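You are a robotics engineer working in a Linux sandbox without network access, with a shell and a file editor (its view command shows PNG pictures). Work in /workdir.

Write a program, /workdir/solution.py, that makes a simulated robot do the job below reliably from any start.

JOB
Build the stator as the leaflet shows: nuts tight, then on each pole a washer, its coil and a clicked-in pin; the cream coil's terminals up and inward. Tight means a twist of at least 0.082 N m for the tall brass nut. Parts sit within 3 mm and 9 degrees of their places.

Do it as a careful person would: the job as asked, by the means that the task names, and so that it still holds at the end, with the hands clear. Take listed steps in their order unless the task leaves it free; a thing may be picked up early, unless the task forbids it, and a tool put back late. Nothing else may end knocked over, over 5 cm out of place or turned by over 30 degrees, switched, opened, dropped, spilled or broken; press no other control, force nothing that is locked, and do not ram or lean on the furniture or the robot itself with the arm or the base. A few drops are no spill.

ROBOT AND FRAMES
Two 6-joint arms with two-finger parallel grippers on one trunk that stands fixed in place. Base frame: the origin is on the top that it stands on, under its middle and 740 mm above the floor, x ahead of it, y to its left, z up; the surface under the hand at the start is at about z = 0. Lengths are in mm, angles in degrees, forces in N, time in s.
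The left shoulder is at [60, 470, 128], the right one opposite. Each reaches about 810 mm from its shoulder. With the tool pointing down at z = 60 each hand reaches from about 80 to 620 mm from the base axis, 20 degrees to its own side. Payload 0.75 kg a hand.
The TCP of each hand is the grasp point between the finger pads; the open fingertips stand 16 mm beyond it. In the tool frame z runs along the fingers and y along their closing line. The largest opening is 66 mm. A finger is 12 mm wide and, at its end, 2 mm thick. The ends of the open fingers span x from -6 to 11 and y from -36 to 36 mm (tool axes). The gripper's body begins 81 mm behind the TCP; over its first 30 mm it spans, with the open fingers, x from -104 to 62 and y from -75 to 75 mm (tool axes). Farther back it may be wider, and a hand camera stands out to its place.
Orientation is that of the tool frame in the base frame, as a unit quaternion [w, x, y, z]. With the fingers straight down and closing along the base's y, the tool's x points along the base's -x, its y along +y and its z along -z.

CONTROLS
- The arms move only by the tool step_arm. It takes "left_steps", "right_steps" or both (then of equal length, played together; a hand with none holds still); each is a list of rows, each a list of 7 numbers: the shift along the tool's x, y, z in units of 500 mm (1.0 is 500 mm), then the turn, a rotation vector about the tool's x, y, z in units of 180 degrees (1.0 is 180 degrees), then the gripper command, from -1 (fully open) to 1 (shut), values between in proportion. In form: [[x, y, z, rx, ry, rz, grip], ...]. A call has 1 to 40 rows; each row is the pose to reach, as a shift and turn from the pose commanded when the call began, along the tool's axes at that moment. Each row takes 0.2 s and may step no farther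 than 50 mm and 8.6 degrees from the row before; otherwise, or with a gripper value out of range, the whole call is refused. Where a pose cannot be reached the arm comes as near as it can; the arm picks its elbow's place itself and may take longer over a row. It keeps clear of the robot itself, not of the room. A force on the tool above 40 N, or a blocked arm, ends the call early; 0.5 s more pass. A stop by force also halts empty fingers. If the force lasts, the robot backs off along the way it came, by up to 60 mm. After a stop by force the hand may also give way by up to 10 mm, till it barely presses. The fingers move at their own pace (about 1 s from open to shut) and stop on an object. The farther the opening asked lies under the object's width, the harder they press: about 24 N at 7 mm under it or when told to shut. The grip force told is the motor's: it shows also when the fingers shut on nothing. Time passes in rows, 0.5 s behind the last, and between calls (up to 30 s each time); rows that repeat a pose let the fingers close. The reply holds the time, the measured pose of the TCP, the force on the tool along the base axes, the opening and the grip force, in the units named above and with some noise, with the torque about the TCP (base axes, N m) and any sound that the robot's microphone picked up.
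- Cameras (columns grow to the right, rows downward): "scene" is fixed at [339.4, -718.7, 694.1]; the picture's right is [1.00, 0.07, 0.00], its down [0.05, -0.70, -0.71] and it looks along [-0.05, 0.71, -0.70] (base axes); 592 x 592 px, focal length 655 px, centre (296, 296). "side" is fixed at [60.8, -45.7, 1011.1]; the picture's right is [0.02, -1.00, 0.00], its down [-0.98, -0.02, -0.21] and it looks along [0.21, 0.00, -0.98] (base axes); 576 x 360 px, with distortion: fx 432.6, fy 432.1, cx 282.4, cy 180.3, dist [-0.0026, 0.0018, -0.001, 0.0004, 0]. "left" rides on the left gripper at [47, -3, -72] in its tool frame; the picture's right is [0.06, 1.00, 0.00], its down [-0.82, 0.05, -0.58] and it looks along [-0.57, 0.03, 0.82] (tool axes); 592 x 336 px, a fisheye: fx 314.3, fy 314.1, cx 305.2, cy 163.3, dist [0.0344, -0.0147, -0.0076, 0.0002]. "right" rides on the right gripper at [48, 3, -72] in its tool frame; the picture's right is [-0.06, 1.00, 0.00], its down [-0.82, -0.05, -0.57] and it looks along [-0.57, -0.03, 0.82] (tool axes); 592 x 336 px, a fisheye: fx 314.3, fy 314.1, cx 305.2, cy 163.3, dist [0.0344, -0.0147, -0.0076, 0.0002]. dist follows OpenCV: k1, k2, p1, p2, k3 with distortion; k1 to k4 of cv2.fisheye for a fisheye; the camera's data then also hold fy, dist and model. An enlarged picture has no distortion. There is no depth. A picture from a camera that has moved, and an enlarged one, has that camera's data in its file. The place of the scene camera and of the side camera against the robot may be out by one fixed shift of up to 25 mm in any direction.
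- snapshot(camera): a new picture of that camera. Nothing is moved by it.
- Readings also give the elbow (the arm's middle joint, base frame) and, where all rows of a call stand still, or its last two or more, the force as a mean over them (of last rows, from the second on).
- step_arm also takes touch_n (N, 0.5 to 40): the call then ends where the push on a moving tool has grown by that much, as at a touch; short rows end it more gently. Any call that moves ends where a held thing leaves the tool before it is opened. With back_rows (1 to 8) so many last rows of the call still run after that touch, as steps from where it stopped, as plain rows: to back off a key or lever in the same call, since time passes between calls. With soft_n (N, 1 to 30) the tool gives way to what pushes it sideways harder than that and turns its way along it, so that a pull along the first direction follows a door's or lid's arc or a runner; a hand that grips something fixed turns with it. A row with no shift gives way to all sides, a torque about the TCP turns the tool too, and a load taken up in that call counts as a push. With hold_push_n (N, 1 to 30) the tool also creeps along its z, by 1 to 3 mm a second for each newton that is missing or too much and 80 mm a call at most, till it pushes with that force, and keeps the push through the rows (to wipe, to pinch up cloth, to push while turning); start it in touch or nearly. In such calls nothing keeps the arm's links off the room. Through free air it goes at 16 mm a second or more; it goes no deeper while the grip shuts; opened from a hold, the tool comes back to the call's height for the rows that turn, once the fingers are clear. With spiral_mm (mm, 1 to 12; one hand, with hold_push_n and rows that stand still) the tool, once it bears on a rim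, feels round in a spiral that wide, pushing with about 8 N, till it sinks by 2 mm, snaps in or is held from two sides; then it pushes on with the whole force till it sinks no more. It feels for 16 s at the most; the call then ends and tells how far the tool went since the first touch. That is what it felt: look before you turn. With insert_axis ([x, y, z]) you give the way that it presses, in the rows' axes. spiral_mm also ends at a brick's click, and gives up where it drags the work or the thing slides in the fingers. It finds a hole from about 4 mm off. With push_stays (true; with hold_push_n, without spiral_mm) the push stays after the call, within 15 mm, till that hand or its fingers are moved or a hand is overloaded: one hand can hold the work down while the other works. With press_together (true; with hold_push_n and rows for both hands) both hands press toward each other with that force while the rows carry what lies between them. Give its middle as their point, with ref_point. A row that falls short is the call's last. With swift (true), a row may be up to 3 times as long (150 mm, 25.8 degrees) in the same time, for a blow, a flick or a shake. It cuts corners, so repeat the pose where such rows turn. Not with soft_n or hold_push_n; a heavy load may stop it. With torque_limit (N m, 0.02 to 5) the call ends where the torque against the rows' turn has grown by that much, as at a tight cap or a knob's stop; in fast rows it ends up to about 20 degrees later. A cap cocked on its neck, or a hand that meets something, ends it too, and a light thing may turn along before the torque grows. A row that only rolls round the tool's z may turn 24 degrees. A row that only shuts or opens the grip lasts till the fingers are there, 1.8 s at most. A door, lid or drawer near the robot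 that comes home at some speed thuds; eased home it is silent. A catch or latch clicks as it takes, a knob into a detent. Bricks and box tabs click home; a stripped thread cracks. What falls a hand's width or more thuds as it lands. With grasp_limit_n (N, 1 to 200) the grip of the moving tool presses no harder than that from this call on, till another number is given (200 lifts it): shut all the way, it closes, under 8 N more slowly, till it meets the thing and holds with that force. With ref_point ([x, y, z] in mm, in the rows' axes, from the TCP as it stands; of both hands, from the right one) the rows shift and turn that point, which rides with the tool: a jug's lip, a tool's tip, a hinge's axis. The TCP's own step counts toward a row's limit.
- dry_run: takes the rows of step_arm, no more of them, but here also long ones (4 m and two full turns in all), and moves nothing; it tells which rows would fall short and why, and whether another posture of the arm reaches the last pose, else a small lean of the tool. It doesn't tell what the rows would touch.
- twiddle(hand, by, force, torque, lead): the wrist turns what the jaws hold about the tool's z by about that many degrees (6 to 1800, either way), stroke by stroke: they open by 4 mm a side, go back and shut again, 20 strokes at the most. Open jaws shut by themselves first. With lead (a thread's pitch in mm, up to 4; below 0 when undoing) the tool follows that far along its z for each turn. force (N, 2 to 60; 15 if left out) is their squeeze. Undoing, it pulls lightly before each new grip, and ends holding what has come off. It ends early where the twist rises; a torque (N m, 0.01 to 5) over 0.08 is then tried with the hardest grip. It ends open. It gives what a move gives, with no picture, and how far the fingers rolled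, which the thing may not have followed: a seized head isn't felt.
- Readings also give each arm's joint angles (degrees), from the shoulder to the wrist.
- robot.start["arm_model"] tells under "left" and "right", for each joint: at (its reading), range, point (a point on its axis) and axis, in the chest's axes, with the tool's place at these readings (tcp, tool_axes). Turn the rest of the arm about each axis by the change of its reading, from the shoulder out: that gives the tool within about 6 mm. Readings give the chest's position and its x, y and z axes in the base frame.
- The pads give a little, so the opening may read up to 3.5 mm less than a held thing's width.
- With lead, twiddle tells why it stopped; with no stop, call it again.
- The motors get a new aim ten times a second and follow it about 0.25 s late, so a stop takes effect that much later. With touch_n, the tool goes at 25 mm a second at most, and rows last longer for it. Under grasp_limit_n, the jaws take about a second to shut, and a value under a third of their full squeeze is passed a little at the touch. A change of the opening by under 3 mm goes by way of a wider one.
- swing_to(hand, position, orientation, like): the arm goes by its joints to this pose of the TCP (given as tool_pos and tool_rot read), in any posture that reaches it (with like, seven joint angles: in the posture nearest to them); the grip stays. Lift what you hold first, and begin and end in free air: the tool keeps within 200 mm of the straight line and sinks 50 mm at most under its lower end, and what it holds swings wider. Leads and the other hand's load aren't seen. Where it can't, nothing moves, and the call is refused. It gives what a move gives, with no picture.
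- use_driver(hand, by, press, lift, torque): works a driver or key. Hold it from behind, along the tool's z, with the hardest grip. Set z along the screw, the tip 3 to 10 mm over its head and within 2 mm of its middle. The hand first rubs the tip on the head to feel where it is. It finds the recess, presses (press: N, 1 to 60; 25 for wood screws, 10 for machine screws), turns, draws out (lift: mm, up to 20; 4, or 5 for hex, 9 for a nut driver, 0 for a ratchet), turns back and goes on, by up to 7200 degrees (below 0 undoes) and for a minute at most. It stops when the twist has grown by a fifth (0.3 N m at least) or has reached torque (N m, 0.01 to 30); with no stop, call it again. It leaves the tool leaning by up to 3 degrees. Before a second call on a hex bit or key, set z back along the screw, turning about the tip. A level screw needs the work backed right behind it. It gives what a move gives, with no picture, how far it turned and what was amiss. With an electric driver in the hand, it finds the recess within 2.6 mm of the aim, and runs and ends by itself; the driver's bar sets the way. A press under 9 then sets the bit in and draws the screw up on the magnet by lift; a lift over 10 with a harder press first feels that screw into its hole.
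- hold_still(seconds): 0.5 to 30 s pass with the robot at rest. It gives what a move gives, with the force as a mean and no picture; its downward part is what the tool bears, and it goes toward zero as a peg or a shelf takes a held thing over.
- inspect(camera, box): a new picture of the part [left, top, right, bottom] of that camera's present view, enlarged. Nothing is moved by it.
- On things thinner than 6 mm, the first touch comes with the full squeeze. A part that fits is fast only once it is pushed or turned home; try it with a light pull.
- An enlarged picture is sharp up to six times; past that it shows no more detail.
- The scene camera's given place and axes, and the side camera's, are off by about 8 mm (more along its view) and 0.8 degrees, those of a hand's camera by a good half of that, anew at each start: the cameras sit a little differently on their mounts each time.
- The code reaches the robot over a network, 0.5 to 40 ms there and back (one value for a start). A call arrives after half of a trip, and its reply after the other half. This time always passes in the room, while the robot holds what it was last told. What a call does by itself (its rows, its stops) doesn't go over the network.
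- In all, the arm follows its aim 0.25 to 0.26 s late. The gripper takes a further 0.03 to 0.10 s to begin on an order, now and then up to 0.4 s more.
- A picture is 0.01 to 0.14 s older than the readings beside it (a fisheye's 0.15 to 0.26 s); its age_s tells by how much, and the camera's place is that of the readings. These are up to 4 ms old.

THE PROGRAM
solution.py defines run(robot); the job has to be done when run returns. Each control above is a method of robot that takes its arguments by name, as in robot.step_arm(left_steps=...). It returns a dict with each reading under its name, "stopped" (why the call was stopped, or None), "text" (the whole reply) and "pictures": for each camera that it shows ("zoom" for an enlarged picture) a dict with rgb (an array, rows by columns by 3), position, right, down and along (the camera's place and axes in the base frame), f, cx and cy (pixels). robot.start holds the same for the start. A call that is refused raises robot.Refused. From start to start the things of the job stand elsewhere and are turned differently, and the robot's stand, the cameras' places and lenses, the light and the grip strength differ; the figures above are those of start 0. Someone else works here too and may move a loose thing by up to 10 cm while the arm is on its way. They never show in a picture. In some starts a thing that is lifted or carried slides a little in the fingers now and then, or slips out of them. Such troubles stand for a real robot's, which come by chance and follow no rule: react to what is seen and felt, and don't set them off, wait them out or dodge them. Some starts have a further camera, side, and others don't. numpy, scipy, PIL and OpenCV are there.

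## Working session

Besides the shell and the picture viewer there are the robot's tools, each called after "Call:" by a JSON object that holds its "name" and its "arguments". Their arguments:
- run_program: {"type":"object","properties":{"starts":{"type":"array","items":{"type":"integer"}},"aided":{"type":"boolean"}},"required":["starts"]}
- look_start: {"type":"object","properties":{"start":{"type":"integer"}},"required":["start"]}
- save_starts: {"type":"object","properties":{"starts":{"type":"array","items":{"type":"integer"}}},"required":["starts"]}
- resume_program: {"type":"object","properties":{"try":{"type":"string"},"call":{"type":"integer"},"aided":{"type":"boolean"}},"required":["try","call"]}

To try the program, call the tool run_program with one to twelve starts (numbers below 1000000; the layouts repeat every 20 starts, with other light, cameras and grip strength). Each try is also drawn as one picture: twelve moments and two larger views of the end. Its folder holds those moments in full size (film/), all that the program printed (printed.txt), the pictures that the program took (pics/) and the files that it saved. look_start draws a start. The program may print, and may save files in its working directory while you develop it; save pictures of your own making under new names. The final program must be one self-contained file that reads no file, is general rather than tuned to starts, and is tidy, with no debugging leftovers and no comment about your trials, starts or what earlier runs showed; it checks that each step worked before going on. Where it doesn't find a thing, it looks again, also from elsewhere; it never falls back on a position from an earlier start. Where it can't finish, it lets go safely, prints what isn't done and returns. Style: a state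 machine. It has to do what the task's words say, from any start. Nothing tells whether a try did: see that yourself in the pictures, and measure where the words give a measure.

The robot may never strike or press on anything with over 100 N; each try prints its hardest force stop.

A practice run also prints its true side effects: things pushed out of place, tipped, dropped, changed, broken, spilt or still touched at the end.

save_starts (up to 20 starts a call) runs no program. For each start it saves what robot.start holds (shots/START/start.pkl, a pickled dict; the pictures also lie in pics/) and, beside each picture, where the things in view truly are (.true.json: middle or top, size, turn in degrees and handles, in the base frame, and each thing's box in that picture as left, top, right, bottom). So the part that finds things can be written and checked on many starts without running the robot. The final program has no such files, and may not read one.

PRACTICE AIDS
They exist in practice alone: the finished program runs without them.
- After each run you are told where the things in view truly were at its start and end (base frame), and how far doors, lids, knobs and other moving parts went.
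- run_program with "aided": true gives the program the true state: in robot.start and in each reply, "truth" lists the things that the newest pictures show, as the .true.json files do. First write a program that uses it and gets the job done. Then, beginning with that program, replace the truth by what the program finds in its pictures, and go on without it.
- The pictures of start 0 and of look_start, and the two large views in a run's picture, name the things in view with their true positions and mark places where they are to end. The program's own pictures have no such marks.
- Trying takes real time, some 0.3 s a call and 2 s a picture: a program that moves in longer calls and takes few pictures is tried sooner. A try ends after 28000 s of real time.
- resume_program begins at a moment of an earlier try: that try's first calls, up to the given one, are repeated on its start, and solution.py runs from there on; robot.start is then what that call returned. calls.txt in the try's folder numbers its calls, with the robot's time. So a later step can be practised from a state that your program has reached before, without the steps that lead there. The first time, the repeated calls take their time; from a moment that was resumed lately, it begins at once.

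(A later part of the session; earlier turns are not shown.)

```bash
cd /workdir; cat src/j_bench*; cat dev/harness.py
```

```text
# ---------------------------------------------------------------------------------------------
# The bench: what is known to stand on it, and how things are found in pictures.
# ---------------------------------------------------------------------------------------------

LEAFLET_HALF, LEAFLET_LEAN, RACK_Z = 215.0, 25.0, 13.0
WOOD = ((24, 38), (0.3, 1), (0.35, 9))
SURE = 0.5  # share of a shape's edges that must be seen for it to count as found
PLAIN = {CREAM: 0.8, COPPER: 0.74}  # below this share, bare metal or wood may pass for these coils
ATTITUDES = [frame(rot) for rot in Rotation.random(350, 0).as_matrix()]
FLANGES = np.vstack([carry(SIDEWAYS @ shift(z=side * x), np.pad(share * oblong(18.2, 14.6, 5.75), ((0, 0), (0, 1))))
                     for share, x in ((0.97, 8.8), (0.8, 9.5)) for side in (1, -1)])


def leaning(foot, half):
    """A board that leans away from the robot on this foot line."""
    return Block(foot @ turn(y=LEAFLET_LEAN) @ shift(50, 0, 170), (50, half, 170))


def resting(pose, about=None, shifts=(1.5, 1.5, 0.8), turns=(1.5, 1.5, 4)):
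    """The doubt about a pose that lies level: in the room's axes, about its origin or another point."""
    return spread(shifts, turns, inv(pose) @ shift(*(pose[:3, 3] if about is None else about)))


def within(tones, tint):
    return np.all([(tones[..., k] >= low) & (tones[..., k] <= high) for k, (low, high) in enumerate(tint)], 0)


def chart(views, layer, xs, ys, z):
    """A map at the height z of some layer of the pictures, each cell from the one that sees it most steeply."""
    cells = np.stack(np.broadcast_arrays(xs[:, None], ys, z), -1).astype(float)
    best, out = np.zeros(cells.shape[:2]), np.zeros(cells.shape[:2], np.float32)
    for view in views:
        pixels = view.pixels(cells)
        steep = view.shows(pixels, 15) * unit(view.pose[:3, 3] - cells)[..., 2]
        values = layer(view, lambda image: cv2.remap(np.float32(image), np.float32(pixels), None, cv2.INTER_LINEAR))
        out, best = np.where(steep > best, values, out), np.maximum(steep, best)
    return out


def blobs(view, kind, mask):
    """The patches in a mask that are about a kind's size: how well each is seen, and its ray in the room."""
    scale = view.f[0] / view.pose[2, 3]
    if kind is not WASHER:
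        mask = cv2.morphologyEx(mask, cv2.MORPH_OPEN, np.ones((int(2 * scale) + 1,) * 2, np.uint8))
    mask = cv2.morphologyEx(mask, cv2.MORPH_CLOSE, np.ones((int(3 * scale) + 1,) * 2, np.uint8))
    _, _, boxes, middles = cv2.connectedComponentsWithStats(mask)
    for box, middle in zip(boxes[1:], middles[1:]):
        ray = view.pose[:3, :3] @ view.rays(middle)
        area = box[4] / (ray[2] * scale * kind.size) ** 2
        whole = view.shows(middle + lattice((-1, 1), (-1, 1)) * kind.size * scale * 0.5).mean()
        if 0.05 < area < 5 and whole > 0.5:
            yield -ray[2] * whole * min(area, 0.5) ** 0.3, ray


def agreement(view, kind, pose, mask):
    """Up to 1, as a mask is set within the part's outline and clear round it."""
    inside = np.zeros_like(mask)
    cv2.fillConvexPoly(inside, cv2.convexHull(np.int32(view.pixels(carry(pose, kind.shape.samples[::3, :3])))), 1)
    around = cv2.dilate(inside, np.ones((int(5 * view.f[0] / view.pose[2, 3]) * 2 + 1,) * 2, np.uint8)) > inside
    contrast = mask[inside > 0].sum() / (inside.sum() + 1) - 1.5 * mask[around].sum() / (around.sum() + 1)
    side_on = 1 - (unit(pose[:3, 3] - view.pose[:3, 3]) @ pose[:3, 0]) ** 2  # a coil's flange hides its winding
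    usual = 0.2 if kind is WASHER else 0.4 * max(side_on, 0.3) if kind in COILS else 0.4
    return np.clip(0.3 + contrast / usual, 0, 1)


def best_lookalike(view, kind, fit, blockers):
    """The best of a fit and its turns that look nearly the same."""
    others = [locate(view, kind.shape, [fit.pose @ twin], spread(0.7, 1), 0, blockers) for twin in kind.lookalikes]
    return max([fit] + others, key=lambda fit: fit.quality)


def flanges_dark(view, kind, pose):
    """Whether the picture is darker than the table, and not brown, where a coil at this pose has its flanges."""
    points = FLANGES[~kind.shape.hides(carry(inv(pose), view.pose[:3, 3]), FLANGES, 0.7)]
    pixels, light = view.pixels(carry(pose, points)), view.rgb.max(2)
    columns, rows = np.round(pixels[view.shows(pixels)]).astype(int).T
    red, _, blue = view.rgb[rows, columns].T.astype(float)
    dark, brown = light[rows, columns] < 0.92 * np.median(light), blue < 0.75 * red - 4
    return dark.sum() > 0.7 * len(rows) and brown.sum() < 0.35 * len(rows)


class Bench:
    def __init__(self, arms):
        self.arms, self.parts, self.racks, self.false_finds, self.hints = arms, [], [], [], {}
        self.fixture, self.core, self.clutter = None, None, 75.0
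        self.leaflet, self.boards = None, [leaning(shift(400), 900)]

    def seat_pose(self, seat):
        return (self.core.pose if seat.on_core else self.fixture) @ seat.place

    def furniture(self):
        fixture = [] if self.fixture is None else [block.moved(self.fixture) for block in FIXTURE_BLOCKS]
        return TRUNK + self.boards + self.racks + fixture

    def blocks(self, skip=None):
        return self.furniture() + [block for part in self.parts if part is not skip for block in part.blocks()]

    def blockers(self, point, skip=None, reach=65.0):
        """The shapes that may hide something near a point."""
        shapes = [(part.kind.shape, part.pose) for part in self.parts
                  if part is not skip and norm(part.pose[:3, 3] - point) < part.kind.size + reach]
        for rack in self.racks:
            if rack.distance(point) < 10:
                slab = Shape(1)
                slab.solid(oblong(*rack.half[:2]), -rack.half[2], rack.half[2])
                shapes.append((slab, rack.pose))
        return shapes + [(FIXTURE, self.fixture)] * int(norm(self.fixture[:3, 3] - point) < 140)

    def grounds(self, point):
        """Heights of the level tops on which a thing at this place may lie."""
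        tops = self.racks + [block.moved(self.fixture) for block in FIXTURE_BLOCKS[:3]]
        tops += self.core.blocks() if self.core else []
        sure, maybe = 0.0, []
        for block in tops:
            top, off = block.pose[2, 3] + block.half[2], block.distance(np.r_[point[:2], block.pose[2, 3]])
            sure = max(sure, top) if off < -2 else sure
            maybe += [top] * int(off < 4)
        return [top for top in [0.0] + maybe if top >= sure]

    def find_leaflet(self, views):
        """Its foot is the long line behind the fixture at which the picture gets lighter."""
        def rise(view, lookup):
            light = cv2.blur(lookup(np.log(view.rgb.mean(2) + 8)), (3, 3))
            return np.pad(np.clip(light[6:] - light[:-6], -0.2, 0.2), ((3, 3), (0, 0)))

        xs, ys = self.fixture[0, 3] + np.arange(66, 300, 2.0), self.fixture[1, 3] + np.arange(-400, 400, 2.0)
        rises, best = chart(views, rise, xs, ys, 3.0), 0.08
        for yaw in np.arange(-10, 10.5):
            rows = np.arange(len(xs))[:, None] - np.tan(yaw * RAD) * (np.arange(len(ys)) - len(ys) / 2)
            lines = cv2.blur(rises[np.clip(np.round(rows).astype(int), 0, len(xs) - 1), np.arange(len(ys))],
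                             (int(LEAFLET_HALF - 5), 3), borderType=cv2.BORDER_CONSTANT)
            row, column = np.unravel_index(lines.argmax(), lines.shape)
            if lines.max() > best:
                best, self.leaflet = lines.max(), shift(xs[0] + 2 * rows[row, column], ys[column]) @ turn(z=yaw)
        if self.leaflet is not None:
            beyond = [leaning(shift(470, self.fixture[1, 3] + side * 730), 300) for side in (1, -1)]
            self.boards = [leaning(self.leaflet, LEAFLET_HALF), leaning(shift(680), 900), *beyond]

    def blind_spot(self, views):
        """The middle of the largest stretch of open bench that none of these pictures shows well, or None."""
        cells = lattice(np.arange(40, 600, 8), self.fixture[1, 3] + np.arange(-350, 351, 8), [10])
        blocks = self.furniture() + [post(110, 0, 30, *arm.links.shoulder[:2]) for arm in self.arms]
        blind = np.min([block.distance(cells) for block in blocks], 0) > 0
        if self.leaflet is not None:
            blind &= carry(inv(self.leaflet), cells)[:, 0] < 20
        for view in views:
            blind &= ~view.shows(view.pixels(cells), 25) | (unit(view.pose[:3, 3] - cells)[:, 2] < 0.7)
        cells = cells[blind]
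        return cells[(norm(cells - cells[:, None]) < 70).sum(1).argmax()] if len(cells) else None

    def find_racks(self, views):
        xs, ys = np.arange(0, 640, 2.0), self.fixture[1, 3] + np.arange(-420, 380, 2.0)
        wood = chart(views, lambda view, lookup: lookup(within(self.tones(view), WOOD)), xs, ys, RACK_Z) > 0.5
        wood = cv2.morphologyEx(np.uint8(wood), cv2.MORPH_CLOSE, np.ones((6, 6), np.uint8))
        wood = cv2.morphologyEx(wood, cv2.MORPH_OPEN, cv2.getStructuringElement(cv2.MORPH_ELLIPSE, (11, 11)))
        for contour in cv2.findContours(wood, cv2.RETR_EXTERNAL, cv2.CHAIN_APPROX_SIMPLE)[0]:
            (column, row), (wide, long), angle = cv2.minAreaRect(contour)
            if max(wide, long) > 40:
                pose = shift(xs[0] + 2 * row, ys[0] + 2 * column, RACK_Z / 2) @ turn(z=-angle)
                self.racks.append(Block(pose, (long + 1, wide + 1, RACK_Z / 2)))

    def tones(self, view):
        """Hue, saturation and brightness against the table's own colour; brightness is -1 off the bench."""
        if view.tones is None:
            eye = view.pose[:3, 3]
            rays = view.rays(np.stack(np.meshgrid(*(np.arange(1, n, 3) for n in view.size)), -1)) @ view.pose[:3, :3].T
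            points = eye + rays * (eye[2] / np.maximum(-rays[..., 2:], 0.05))
            bench = (np.abs(points[..., :2] - [320, self.fixture[1, 3]]) < [340, 480]).all(-1)
            for block in [post(110, -1, 1, *arm.links.shoulder[:2]) for arm in self.arms] + TRUNK[:1]:
                bench &= block.distance(points) > 0.1
            if self.leaflet is not None:
                back = inv(self.leaflet @ turn(y=LEAFLET_LEAN))
                start, ends = carry(back, eye), carry(back, points)
                hits = start + (ends - start) * (start[0] / np.minimum(start[0] - ends[..., :1], -1e-6))
                bench &= (ends[..., 0] < 0) | (np.abs(hits[..., 1]) > LEAFLET_HALF)
            bench = view.free & (cv2.resize(np.uint8(bench), view.size.tolist()) > 0)
            image = cv2.GaussianBlur(view.rgb, (0, 0), 1).astype(np.float32)
            table = np.float32(np.median(image[bench | ~bench.any()], 0) + 1)
            view.tones = cv2.cvtColor(image / table, cv2.COLOR_RGB2HSV)
            view.tones[..., 0] = wrap(view.tones[..., 0])
            view.tones[~bench, 2] = -1
        return view.tones

    def tinted(self, view, kind):
        """Where a picture has a kind's tint and no known part accounts for it."""
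        tones, scale = self.tones(view).copy(), view.f[0] / view.pose[2, 3]
        if kind is PICKUP:
            around = cv2.medianBlur(np.uint8(np.clip(np.abs(tones[..., 2]) * 100, 20, 255)), int(25 * scale) * 2 + 1)
            tones[..., 2] *= 100 / around
        mask = np.uint8(within(tones, kind.tint))
        for part in self.parts:
            for block in part.blocks() if part.kind is not CORE else ():
                corners = carry(inv(view.pose), Block(block.pose, block.half + 1.5).corners())
                if corners[:, 2].min() > 20:
                    cv2.fillConvexPoly(mask, cv2.convexHull(np.int32(view.project(corners))), 0)
        return mask

    def recognise(self, view, kind, guesses, reach, skip=None):
        """The best fit of a kind near guesses that all lie level in the same way, told from its lookalikes."""
        blockers = self.blockers(guesses[0][:3, 3], skip)
        fit = locate(view, kind.shape, guesses, resting(guesses[0]), reach, blockers)
        return best_lookalike(view, kind, fit, blockers) if fit.quality > SURE - 0.15 else fit

    def propped(self, view, fit, skip=None):
        """A fit of the core, bettered if it rests with one side on something."""
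        if fit.quality < SURE + 0.2:
            guesses = [fit.pose @ turn(z=way) @ shift(-55) @ turn(y=-tilt) @ shift(55) @ turn(z=-way)
                       for way in range(0, 360, 36) for tilt in (8, 16)]
            blockers = self.blockers(fit.pose[:3, 3], skip)
            near = locate(view, CORE.shape, guesses, spread(4, 4), 16, blockers, tries=5)
            fit = max(fit, best_lookalike(view, CORE, near, blockers), key=lambda fit: fit.quality)
        return fit

    def tumbled(self, view, fit, part):
        """A doubtful fit of a small part, bettered if it lies on a corner or leans on something."""
        kind, middle = part.kind, carry(part.pose, part.kind.middle)
        if fit.quality < SURE + 0.15:
            blockers = self.blockers(middle, part)
            guesses = [shift(*middle) @ attitude @ shift(*-kind.middle) for attitude in ATTITUDES]
            near = locate(view, kind.shape, guesses, spread(4, 10), 12, blockers, tries=8)
            for flip in 180 * np.eye(4)[:, 1:]:
                guess = near.pose @ shift(*kind.middle) @ turn(*flip) @ shift(*-kind.middle)
                other = locate(view, kind.shape, [guess], spread(1, 2), 0, blockers)
                sound = other.count > 100 and carry(other.pose, kind.shape.samples[:, :3])[:, 2].min() > -4
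                fit = other if sound and other.quality > max(fit.quality + 0.04, SURE + 0.1) else fit
        return fit

    def mistaken(self, view, kind, fit, skip=None):
        """Whether a rival kind suits the place of a doubtful fit better."""
        if kind not in RIVALS or not SURE - 0.1 < fit.quality < 0.85:
            return False
        ray = unit(carry(fit.pose, kind.middle) - view.pose[:3, 3])
        return self.identify(view, RIVALS[kind], ray, 5, skip).quality > fit.quality

    def identify(self, view, kind, ray, reach, skip=None):
        """The best fit of a kind that rests somewhere along a ray; unusual rests count for less."""
        eye, best = view.pose[:3, 3], Fit(EYE)
        for k, rest in enumerate(kind.rests):
            for top in (0.0, BASE_Z, RACK_Z, PLATE_Z, BOSS_Z, CORE_Z):
                point = eye + ray * (top + carry(rest, kind.middle)[2] - eye[2]) / ray[2]
                in_slot = kind is WASHER and k == 0
                if top == 0 if in_slot else np.abs(np.array(self.grounds(point)) - top).min() < 2:
                    guesses = [shift(*(point - carry(pose, kind.middle))) @ pose for pose in kind.stances(rest, 15)]
                    fit = self.recognise(view, kind, guesses, reach, skip)
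                    fit.quality *= 0.9 ** min(k, 2) * min(1.0, fit.share + 0.15)
                    best = fit if fit.quality > best.quality else best
            if best.quality > 0.8:
                break
        return best

    def sweep_for_core(self, view, close):
        view = view.around(view.size / 2, view.size)
        pixels = lattice(*[np.linspace(0.17, 0.83, 4) * size for size in view.size])
        rays = view.rays(pixels) @ view.pose[:3, :3].T
        points = view.pose[:3, 3] + rays * ((6 - view.pose[2, 3]) / np.minimum(rays[:, 2:], -0.3))
        guesses = [shift(*point) @ turn(z=yaw) for point in points for yaw in np.arange(0, 72, 9)]
        fit = self.recognise(view, CORE, guesses, 60)
        return self.propped(view, fit) if close else fit

    def sightings(self, kind, views, most):
        """Fits of a kind wherever these pictures suggest one, each with its picture."""
        if kind is CORE:
            fits = [self.sweep_for_core(view, len(views) == 1) for view in views]
            return [(fit, view) for fit, view in zip(fits, views) if fit.share > 0.6]
        masks = {view: self.tinted(view, kind) for view in views}
        patches = [(worth, ray, view) for view in views for worth, ray in blobs(view, kind, masks[view])]
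        sightings, sure = [], np.zeros((0, 3))
        for _, ray, view in sorted(patches, key=lambda patch: -patch[0])[:most]:
            if (norm(np.cross(sure - view.pose[:3, 3], ray)) > 0.7 * kind.size).all():
                pixel, scale = view.pixels(view.pose[:3, 3] + ray), view.f[0] / (view.pose[2, 3] - CORE_Z)
                near = view.around(pixel, scale * (1.6 * kind.size + 12))
                fit = self.identify(near, kind, ray, 0.45 * kind.size + 2)
                if self.mistaken(near, kind, fit):
                    continue
                sightings.append((fit, view))
                if fit.quality * agreement(view, kind, fit.pose, masks[view]) > SURE + 0.22:
                    sure = np.vstack([sure, carry(fit.pose, kind.middle)])
        return sightings

    def is_new(self, kind, pose):
        point = carry(pose, kind.middle)
        taken = clearance(point[None, None], [block for part in self.parts for block in part.blocks()])[0] < 3
        return not taken and sum(other is kind and norm(point - at) < 8 for other, at in self.false_finds) < 2

    def likeliest(self, kind, sightings):
        """The worth and pose of the best sighting that no known part accounts for; 0 and None without one."""
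        sightings = [(fit, view) for fit, view in sightings if fit.quality > 0.2 and self.is_new(kind, fit.pose)]
        masks = {view: kind.tint and self.tinted(view, kind) for view in {view for _, view in sightings}}
        rated = [(fit.quality * (agreement(view, kind, fit.pose, masks[view]) if kind.tint else 1), fit.pose)
                 for fit, view in sightings]
        return max(rated, key=lambda pair: pair[0], default=(0, None))

    def discover(self, kind, views, wanted):
        """Adds up to so many parts of a kind that these pictures show. A doubtful sighting is kept as a hint."""
        sightings = self.sightings(kind, views, 10 * wanted + 16)
        for _ in range(wanted):
            worth, pose = self.likeliest(kind, sightings)
            if worth > SURE:
                self.add(Part(kind, pose))
            elif worth:
                self.hints[kind] = pose[:3, 3]

    def add(self, part):
        """A washer that stands on edge near the table tells of a rack round its foot."""
        self.parts.append(part)
        foot = np.r_[part.pose[:2, 3], RACK_Z / 2]
        if part.kind is WASHER and abs(part.pose[2, 2]) > 0.9 and all(rack.distance(foot) > 0 for rack in self.racks):
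            self.racks.append(Block(shift(*foot) @ turn(z=heading(part.pose[:, 0])), (17, 22, RACK_Z / 2)))

    def examine(self, view, part):
        """Where a close picture shows a loose part that was last seen about there, or None."""
        kind, middle = part.kind, carry(part.pose, part.kind.middle)
        guesses = [shift(*middle) @ turn(z=yaw) @ shift(*-middle) @ part.pose for yaw in (0, -12, 12, -24, 24)]
        fit = self.recognise(view, kind, guesses, 9, part)
        if fit.quality < SURE + 0.2:
            other = self.identify(view, kind, unit(middle - view.pose[:3, 3]), 14, part)
            fit = other if other.quality > fit.quality else fit
        fit = self.propped(view, fit, part) if kind is CORE else self.tumbled(view, fit, part)
        if fit.quality <= SURE or fit.share < 0.4 or self.mistaken(view, kind, fit, part):
            return None
        if fit.quality < PLAIN.get(kind, 0) and not flanges_dark(view, kind, fit.pose):
            return None
        return kind.nearest_twin(fit.pose, part.pose)




# ======================= development harness (not part of the final program) =======================
import pickle,time,os,glob,traceback,json
np.set_printoptions(precision=2, suppress=True, linewidth=250)
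LOG=open('log.txt','a')
def log(*a): print(*a,file=LOG,flush=True)
class Spy:
    def __init__(s,robot,n=0): s.r=robot;s.start=robot.start;s.Refused=robot.Refused;s.n=n;s.last=robot.start;s.t=robot.start['time'];s.tr=open('trace.txt','a')
    def __getattr__(s,name):
        if name.startswith('__'): raise AttributeError(name)
        f=getattr(s.r,name)
        def g(**k):
            s.n+=1
            r=f(**k)
            if 'time' in r: s.last=r;s.t=r['time']
            side=k.get('hand') or k.get('camera') or ('left' if 'left_steps' in k else 'right' if 'right_steps' in k else JOB[0].arm.side)
            ex=[l for l in r['text'].split('\n') if l and not l.startswith(('left_','right_','chest','time','stops so far','truth','right joints','left joints'))]
            if side+'_tool_pos' in r: print(s.n,'%.1f'%s.t,name,side[0],len(k.get(side+'_steps',())),np.array(r[side+'_tool_pos']),'F',np.array(r[side+'_force']),'M',r[side+'_moment'][2],'w',r[side+'_grip_width'],'g',r[side+'_grasp_force'],'J6',r[side+'_joint angles'][6],{a:b for a,b in k.items() if a in('torque_limit','spiral_mm')} or '',ex or '',file=s.tr,flush=True)
            if name not in('inspect','snapshot') and (ex or r.get('stopped')) and 'torque_limit' not in k: log('     #%d'%s.n,r.get('stopped') or '',[e[:200] for e in ex])
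            return r
        return g
JOB=[None];SPY=[None]
def keep(view,name): pickle.dump(dict(view.__dict__,slopes={},maps={},tones=None,rgb=cv2.imencode('.png',view.rgb)[1]),open(name+'.pkl','wb'))
def draw(view,shape,pose,blockers):
    if not hasattr(view,'no'): return
    back=inv(view.pose);o=Outline(view,shape,back@pose,[(a,back@b) for a,b in blockers],most=260)
    im=IM.setdefault(view.no,view.rgb[:,:,::-1].copy())
    if len(o.rows):
        m,c=o.nearest_edges(2)
        for p,ok in zip(o.pixels,(np.abs(m)<1.2)&(c>0.2)): cv2.circle(im,tuple((p*8).astype(int)),8,(0,255,0) if ok else (0,0,255),-1,cv2.LINE_AA,3)
    cv2.imwrite('v%04d.jpg'%view.no,im)
    for k in list(IM):
        if k!=view.no: del IM[k]
IM={};FITS=[]
_look=Arm.look
def look(self,*a):
    v=_look(self,*a);v.no=SPY[0].n;keep(v,'v%04d'%v.no);cv2.imwrite('v%04d.jpg'%v.no,v.rgb[:,:,::-1]);return v
Arm.look=look
_locate=locate
def locate(view,shape,guesses,cov,reach=0.0,blockers=(),tries=3,boldness=1.0):
    f=_locate(view,shape,guesses,cov,reach,blockers,tries,boldness);FITS.append((f,shape,blockers,f.quality));return f
def traced(cls,name,after):
    f=getattr(cls,name)
    def g(self,*a,**k):
        del FITS[:];pre=copy.copy(JOB[0].task);pp=pre and pre.part.pose;r=f(self,*a,**k);after(self,r,pre,pp,*a);return r
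    setattr(cls,name,g)
def best(view,shape):
    L=[x for x in FITS if x[1] is shape]
    if not L: return 'none'
    f,_,bl,q=max(L,key=lambda x:x[0].quality);draw(view,shape,f.pose,bl);return 'v%d q%.2f n%d/%d'%(view.no,f.quality,f.count,len(L))
traced(Bench,'examine',lambda s,r,pre,pp,view,part:log('   examine',best(view,part.kind.shape),None if r is None else gap(part.pose,r),None if r is None else '(%.0f,%.0f,%.1f) up %.2f %.2f %.2f'%(*r[:3,3],*r[2,:3])))
traced(Job,'find_load',lambda s,r,pre,pp,view:log('   load',best(view,s.task.part.kind.shape),gap(inv(pre.held),inv(s.task.held)),'w',s.arm.width))
_seat_in=Job.seat_in
def seat_in(s,view,seat,others=()):
    n=len(FITS);r=_seat_in(s,view,seat,others);L=FITS[n:];f=L[-1];del FITS[n:];draw(view,f[1],f[0].pose,f[2]);log('   base q%.2f n%d/%d'%(f[0].quality,f[0].count,len(L)),*['(%.2f/%d)'%(x[0].quality,x[0].count) for x in L[:-1]],gap(s.bench.seat_pose(seat),r));return r
Job.seat_in=seat_in
traced(Job,'find_on_seat',lambda s,r,pre,pp,view:log('   onseat',best(view,s.task.part.kind.shape),r,r and gap(s.task.target,s.task.part.pose),'done' if s.task.seat.done else ''))
_disc=Bench.discover
def discover(s,kind,views,wanted):
    n=len(s.parts);_disc(s,kind,views,wanted);r=s.parts[n:];log('   discover',kind.name,[v.no for v in views][-1:],' '.join('(%.0f,%.0f,%.0f|%.1f)'%(*p.pose[:3,3],p.pose[2,2]) for p in r),'' if len(r)==wanted else 'MISSING');return r
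Bench.discover=discover
_lik=Bench.likeliest
def likeliest(s,kind,sightings):
    r=_lik(s,kind,sightings)
    if JOB[0].missing: log('   likeliest',kind.name,SPY[0].n,'%.2f'%r[0],r[0] and r[1][:3,3])
    return r
Bench.likeliest=likeliest
_sight=Calibration.sight
def sight(s,arm,view):
    del FITS[:];r=_sight(s,arm,view);log('   sight',arm.side,r,best(view,FIXTURE),s.values[24:]);return r
Calibration.sight=sight
_settle=Arm.settle
def settle(s,goal,point=PAD,slack=(0.6,0.6,0.6,1,1,1),axes=np.eye(3),rounds=12):
    n=SPY[0].n;r=_settle(s,goal,point,slack,axes,rounds);log('   settle',r,SPY[0].n-n,s.miss(goal,point,np.ones(6),axes)[0]);return r
Arm.settle=settle
def depthlog(name,cls):
    f=getattr(cls,name)
    def g(s,*a,**k):
        j=JOB[0];d=j.depth();r=f(s,*a,**k);log('   %s %.1f -> %.1f'%(name,d,j.depth()),gap(j.task.target,j.arm.pose()@j.task.held),'F',j.arm.force);return r
    setattr(cls,name,g)
depthlog('slide_on',Job);depthlog('feel',Arm)
_tighten=Job.tighten
def tighten(s):
    del TW[:];r=_tighten(s);log('   tighten',' '.join(TW),np.array(s.task.part.twists),s.task.part.fast);return r
Job.tighten=tighten
_twist=Arm.twist;TW=[]
def twist(s,*a): r=_twist(s,*a);TW.append('%.3f/%.1f'%(r,s.width));return r
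Arm.twist=twist
class Pick(pickle.Pickler):
    def persistent_id(s,o):
        if isinstance(o,Spy): return 'robot'
        if isinstance(o,Kind): return o.name
        if isinstance(o,State): return 'state '+o.name
        if isinstance(o,type) and globals().get(o.__name__) is o and o.__module__==Spy.__module__: return 'class '+o.__name__
def restore(robot,path):
    class U(pickle.Unpickler):
        def persistent_load(s,k): return robot if k=='robot' else globals()[k[6:]] if k.startswith('class ') else State[k[6:]] if k.startswith('state ') else [x for x in KINDS if x.name==k][0]
    return U(open(path,'rb')).load()
def describe(job):
    t=job.task
    if not t: return ''
    lean=np.arccos(np.clip(-((t.part.pose@t.grip)[2,2]),-1,1))/RAD
    return '%s %s (%.0f,%.0f) seat%.0f lean%.0f try%d miss%d%s'%(t.part.kind.name,t.arm.side,*t.part.pose[:2,3],heading(t.seat.place[:,3]),lean,t.seat.tries,t.misses,'' if t.spot is None else ' stage(%.0f,%.0f)'%tuple(t.spot[:2,3]))
RESUME=None;UNTIL=lambda job,state:False
def run(robot):
    robot=SPY[0]=Spy(robot);notes=[]
    if RESUME: robot.n,job,state=restore(robot,RESUME)
    else: job,state=Job(robot),State.CALIBRATE
    JOB[0]=job
    for a in job.arms: a.lens.rgb=a.lens.rgb[:1,:1]
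    try:
        while state is not State.FINISH and not UNTIL(job,state):
            log('#%d t%.0f cpu%.0f %s'%(robot.n,robot.t,time.process_time(),state.name),describe(job) if state in(State.FETCH,State.RECOVER,State.BRING) else '')
            with open('c%04d_%s.ck'%(robot.n,state.value),'wb') as f: Pick(f).dump((robot.n,job,state))
            if state is State.SEARCH: notes.append('search %s'%job.missing[0].name.split()[0])
            try:
                state=getattr(job,state.value)()
            except (Stuck,robot.Refused) as trouble:
                log('   TROUBLE',repr(trouble)[:300]);notes.append('#%d %s'%(robot.n,str(trouble)[:70]))
                state=job.note_trouble(trouble)
        if state is State.FINISH: job.finish()
    except Exception:
        log(traceback.format_exc());print(traceback.format_exc()[-200:])
    log('END #%d t%.0f rss%d'%(robot.n,robot.t,__import__('resource').getrusage(0).ru_maxrss//1024),job.reason);print('; '.join(notes)[-60:]);job.report()
```

```bash
cd /workdir; for s in 79 90; do ls runs/047_start$s; ls runs/047_start$s/pics | wc -l; tail -40 runs/047_start$s/calls.txt | cut -c1-160; done; cat dev/lib3.py dev/mont.py
```

```text
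calls.txt
film
film.png
pics
printed.txt
solution.py
396
1211 1944.2 s inspect
1212 1948.1 s step_arm
1213 1948.1 s inspect
1214 1949.9 s inspect
1215 1958.3 s step_arm
1216 1958.3 s inspect
1217 1963.2 s step_arm
1218 1963.2 s inspect
1219 1965.8 s inspect
1220 1969.8 s step_arm
1221 1969.8 s inspect
1222 1973.0 s inspect
1223 1977.2 s step_arm
1224 1977.2 s inspect
1225 1980.1 s inspect
1226 1983.8 s step_arm
1227 1983.8 s inspect
1228 1986.6 s inspect
1229 1992.3 s step_arm
1230 1992.3 s inspect
1231 1994.6 s inspect
1232 1999.2 s step_arm
1233 1999.2 s inspect
1234 2001.2 s inspect
1235 2005.2 s step_arm
1236 2005.2 s inspect
1237 2007.2 s inspect
1238 2011.4 s step_arm
1239 2011.4 s inspect
1240 2013.9 s inspect
1241 2018.0 s step_arm
1242 2018.1 s inspect
1243 2020.2 s inspect
1244 2025.2 s step_arm
1245 2025.2 s inspect
1246 2027.6 s inspect
1247 2031.4 s step_arm
1248 2031.5 s inspect
1249 2033.5 s inspect
1250 2040.8 s step_arm
calls.txt
film
film.png
pics
printed.txt
solution.py
404
1108 1894.1 s step_arm
1109 1894.1 s inspect
1110 1895.7 s inspect
1111 1899.3 s step_arm
1112 1899.3 s inspect
1113 1901.1 s inspect
1114 1904.9 s step_arm
1115 1904.9 s inspect
1116 1909.6 s step_arm
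1117 1909.6 s inspect
1118 1910.8 s inspect
1119 1914.4 s step_arm
1120 1914.4 s inspect
1121 1916.6 s inspect
1122 1923.7 s step_arm
1123 1923.7 s inspect
1124 1929.0 s step_arm
1125 1929.0 s inspect
1126 1931.2 s inspect
1127 1935.5 s step_arm
1128 1935.5 s inspect
1129 1937.6 s inspect
1130 1941.8 s step_arm
1131 1941.8 s inspect
1132 1943.3 s inspect
1133 1947.2 s step_arm
1134 1947.2 s inspect
1135 1949.2 s inspect
1136 1952.5 s step_arm
1137 1952.6 s inspect
1138 1954.6 s inspect
1139 1958.9 s step_arm
1140 1958.9 s inspect
1141 1960.7 s inspect
1142 1964.4 s step_arm
1143 1964.4 s inspect
1144 1965.4 s inspect
1145 1970.5 s step_arm
1146 1970.5 s inspect
1147 1977.9 s step_arm
exec(open('/workdir/dev/lib2.py').read())
class R: pass
def arms_of(s):
    r=R();r.start=pickle.load(open(f'shots/{s%20}/start.pkl','rb'));return [Arm(r,x) for x in ('right','left')]
import json
def things(s):
    P=[]
    for f in glob.glob(f'shots/{s%20}/pics/*.true.json'):
        for t in json.load(open(f))['things']:
            if not any(p['name']==t['name'] and norm(np.subtract(p['centre'],t['centre']))<5 for p in P):P.append(t)
    return P
def hsv(v):
    im=cv2.GaussianBlur(v.rgb,(0,0),1).astype(np.float32);g=np.median(im[v.free],0)
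    return cv2.cvtColor(im/g,cv2.COLOR_RGB2HSV)
def ortho(V,z=0,res=1.0):
    xs=np.arange(720,-40,-res);ys=np.arange(560,-600,-res);P=np.stack(np.broadcast_arrays(xs[:,None],ys[None],z),-1).astype(float)
    best=np.zeros(P.shape[:2]);im=np.zeros(P.shape,np.uint8)
    for v in V:
        c=carry(inv(v.pose),P);px=v.project(c);sc=v.shows(px)*unit(v.pose[:3,3]-P)[...,2];m=sc>best;best[m]=sc[m]
        im[m]=cv2.remap(v.rgb,px.astype(np.float32),None,cv2.INTER_LINEAR)[m]
    return im[:,:,::-1].copy()
COUNT={k:sum(len(st) for st in leaflet_steps() if st[0].kind is k) for k in KINDS}
def survey(s,run='023',verbose=True):
    V=[load(f) for f in sorted(glob.glob(f'runs/{run}_start{s}/s??.pkl'))]
    B=Bench(arms_of(s));B.fixture=V[0].F;t0=time.time();B.find_leaflet(V);B.find_racks(V)
    o=[]
    for k in KINDS:
        f=B.discover(k,V,COUNT[k])
        o.append('%s %s'%(k.name[:3],','.join('%.0f%s'%(100*p.q,'*'*int(abs(p.pose[2,2])<.9 or k is PIN and p.pose[2,2]<0)) for p in f))+('' if len(f)==COUNT[k] else ' MISSING'))
    print(s,'%.0fs'%(time.time()-t0),' '.join(o),flush=True)
    return B,V
def plot(B,V):
    im=ortho(V,8)
    px=lambda p:np.int32(np.c_[560-p[:,1],720-p[:,0]])
    for b in B.racks+[b for p in B.parts for b in p.blocks()]: cv2.polylines(im,[cv2.convexHull(px(b.corners()))],1,(255,0,0),1)
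    for p in B.parts: cv2.putText(im,p.kind.name[:3]+('' if p.pose[2,2]>.9 or p.pose[2,2]<-.9 and len(p.kind.twins)in(4,) else '*'),tuple(px(p.pose[None,:3,3])[0]+[12,0]),0,.6,(0,255,255),1)
    if B.leaflet is not None: cv2.polylines(im,[px(carry(B.leaflet,[[0,-215,0],[0,215,0]]))],0,(0,0,255),1)
    return im
import sys,cv2,numpy as np,os
def mont(files,out,cols=3,size=None,labels=True):
    ims=[]
    for f in files:
        im=cv2.imread(f) if isinstance(f,str) else f
        if im is None: continue
        if size: im=cv2.resize(im,(size,int(im.shape[0]*size/im.shape[1])),interpolation=cv2.INTER_AREA)
        if labels and isinstance(f,str): cv2.putText(im,os.path.basename(f)[:-4],(4,18),0,0.6,(0,255,255),2)
        ims.append(im)
    h=max(i.shape[0] for i in ims);w=max(i.shape[1] for i in ims)
    M=np.zeros((h*((len(ims)+cols-1)//cols),w*min(cols,len(ims)),3),np.uint8)
    for k,i in enumerate(ims): M[k//cols*h:k//cols*h+i.shape[0],k%cols*w:k%cols*w+i.shape[1]]=i
    cv2.imwrite(out,M)
if __name__=='__main__':
    mont(sys.argv[4:],sys.argv[1],int(sys.argv[2]),int(sys.argv[3]) or None)
```

```bash
cd /workdir; ls runs/047_start79/pics | tail -6; python dev/mont.py dev/m.jpg 7 280 $(ls runs/047_start79/pics/*_zoom.png | sort -t/ -k4 -n | tail -49); python dev/mont.py dev/m2.jpg 7 280 $(ls runs/047_start90/pics/*_zoom.png | sort -t/ -k4 -n | tail -49)
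```

```text
988_zoom.json
988_zoom.png
990_zoom.json
990_zoom.png
991_zoom.json
991_zoom.png
```

View /workdir/dev/m.jpg

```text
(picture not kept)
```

View /workdir/dev/m2.jpg

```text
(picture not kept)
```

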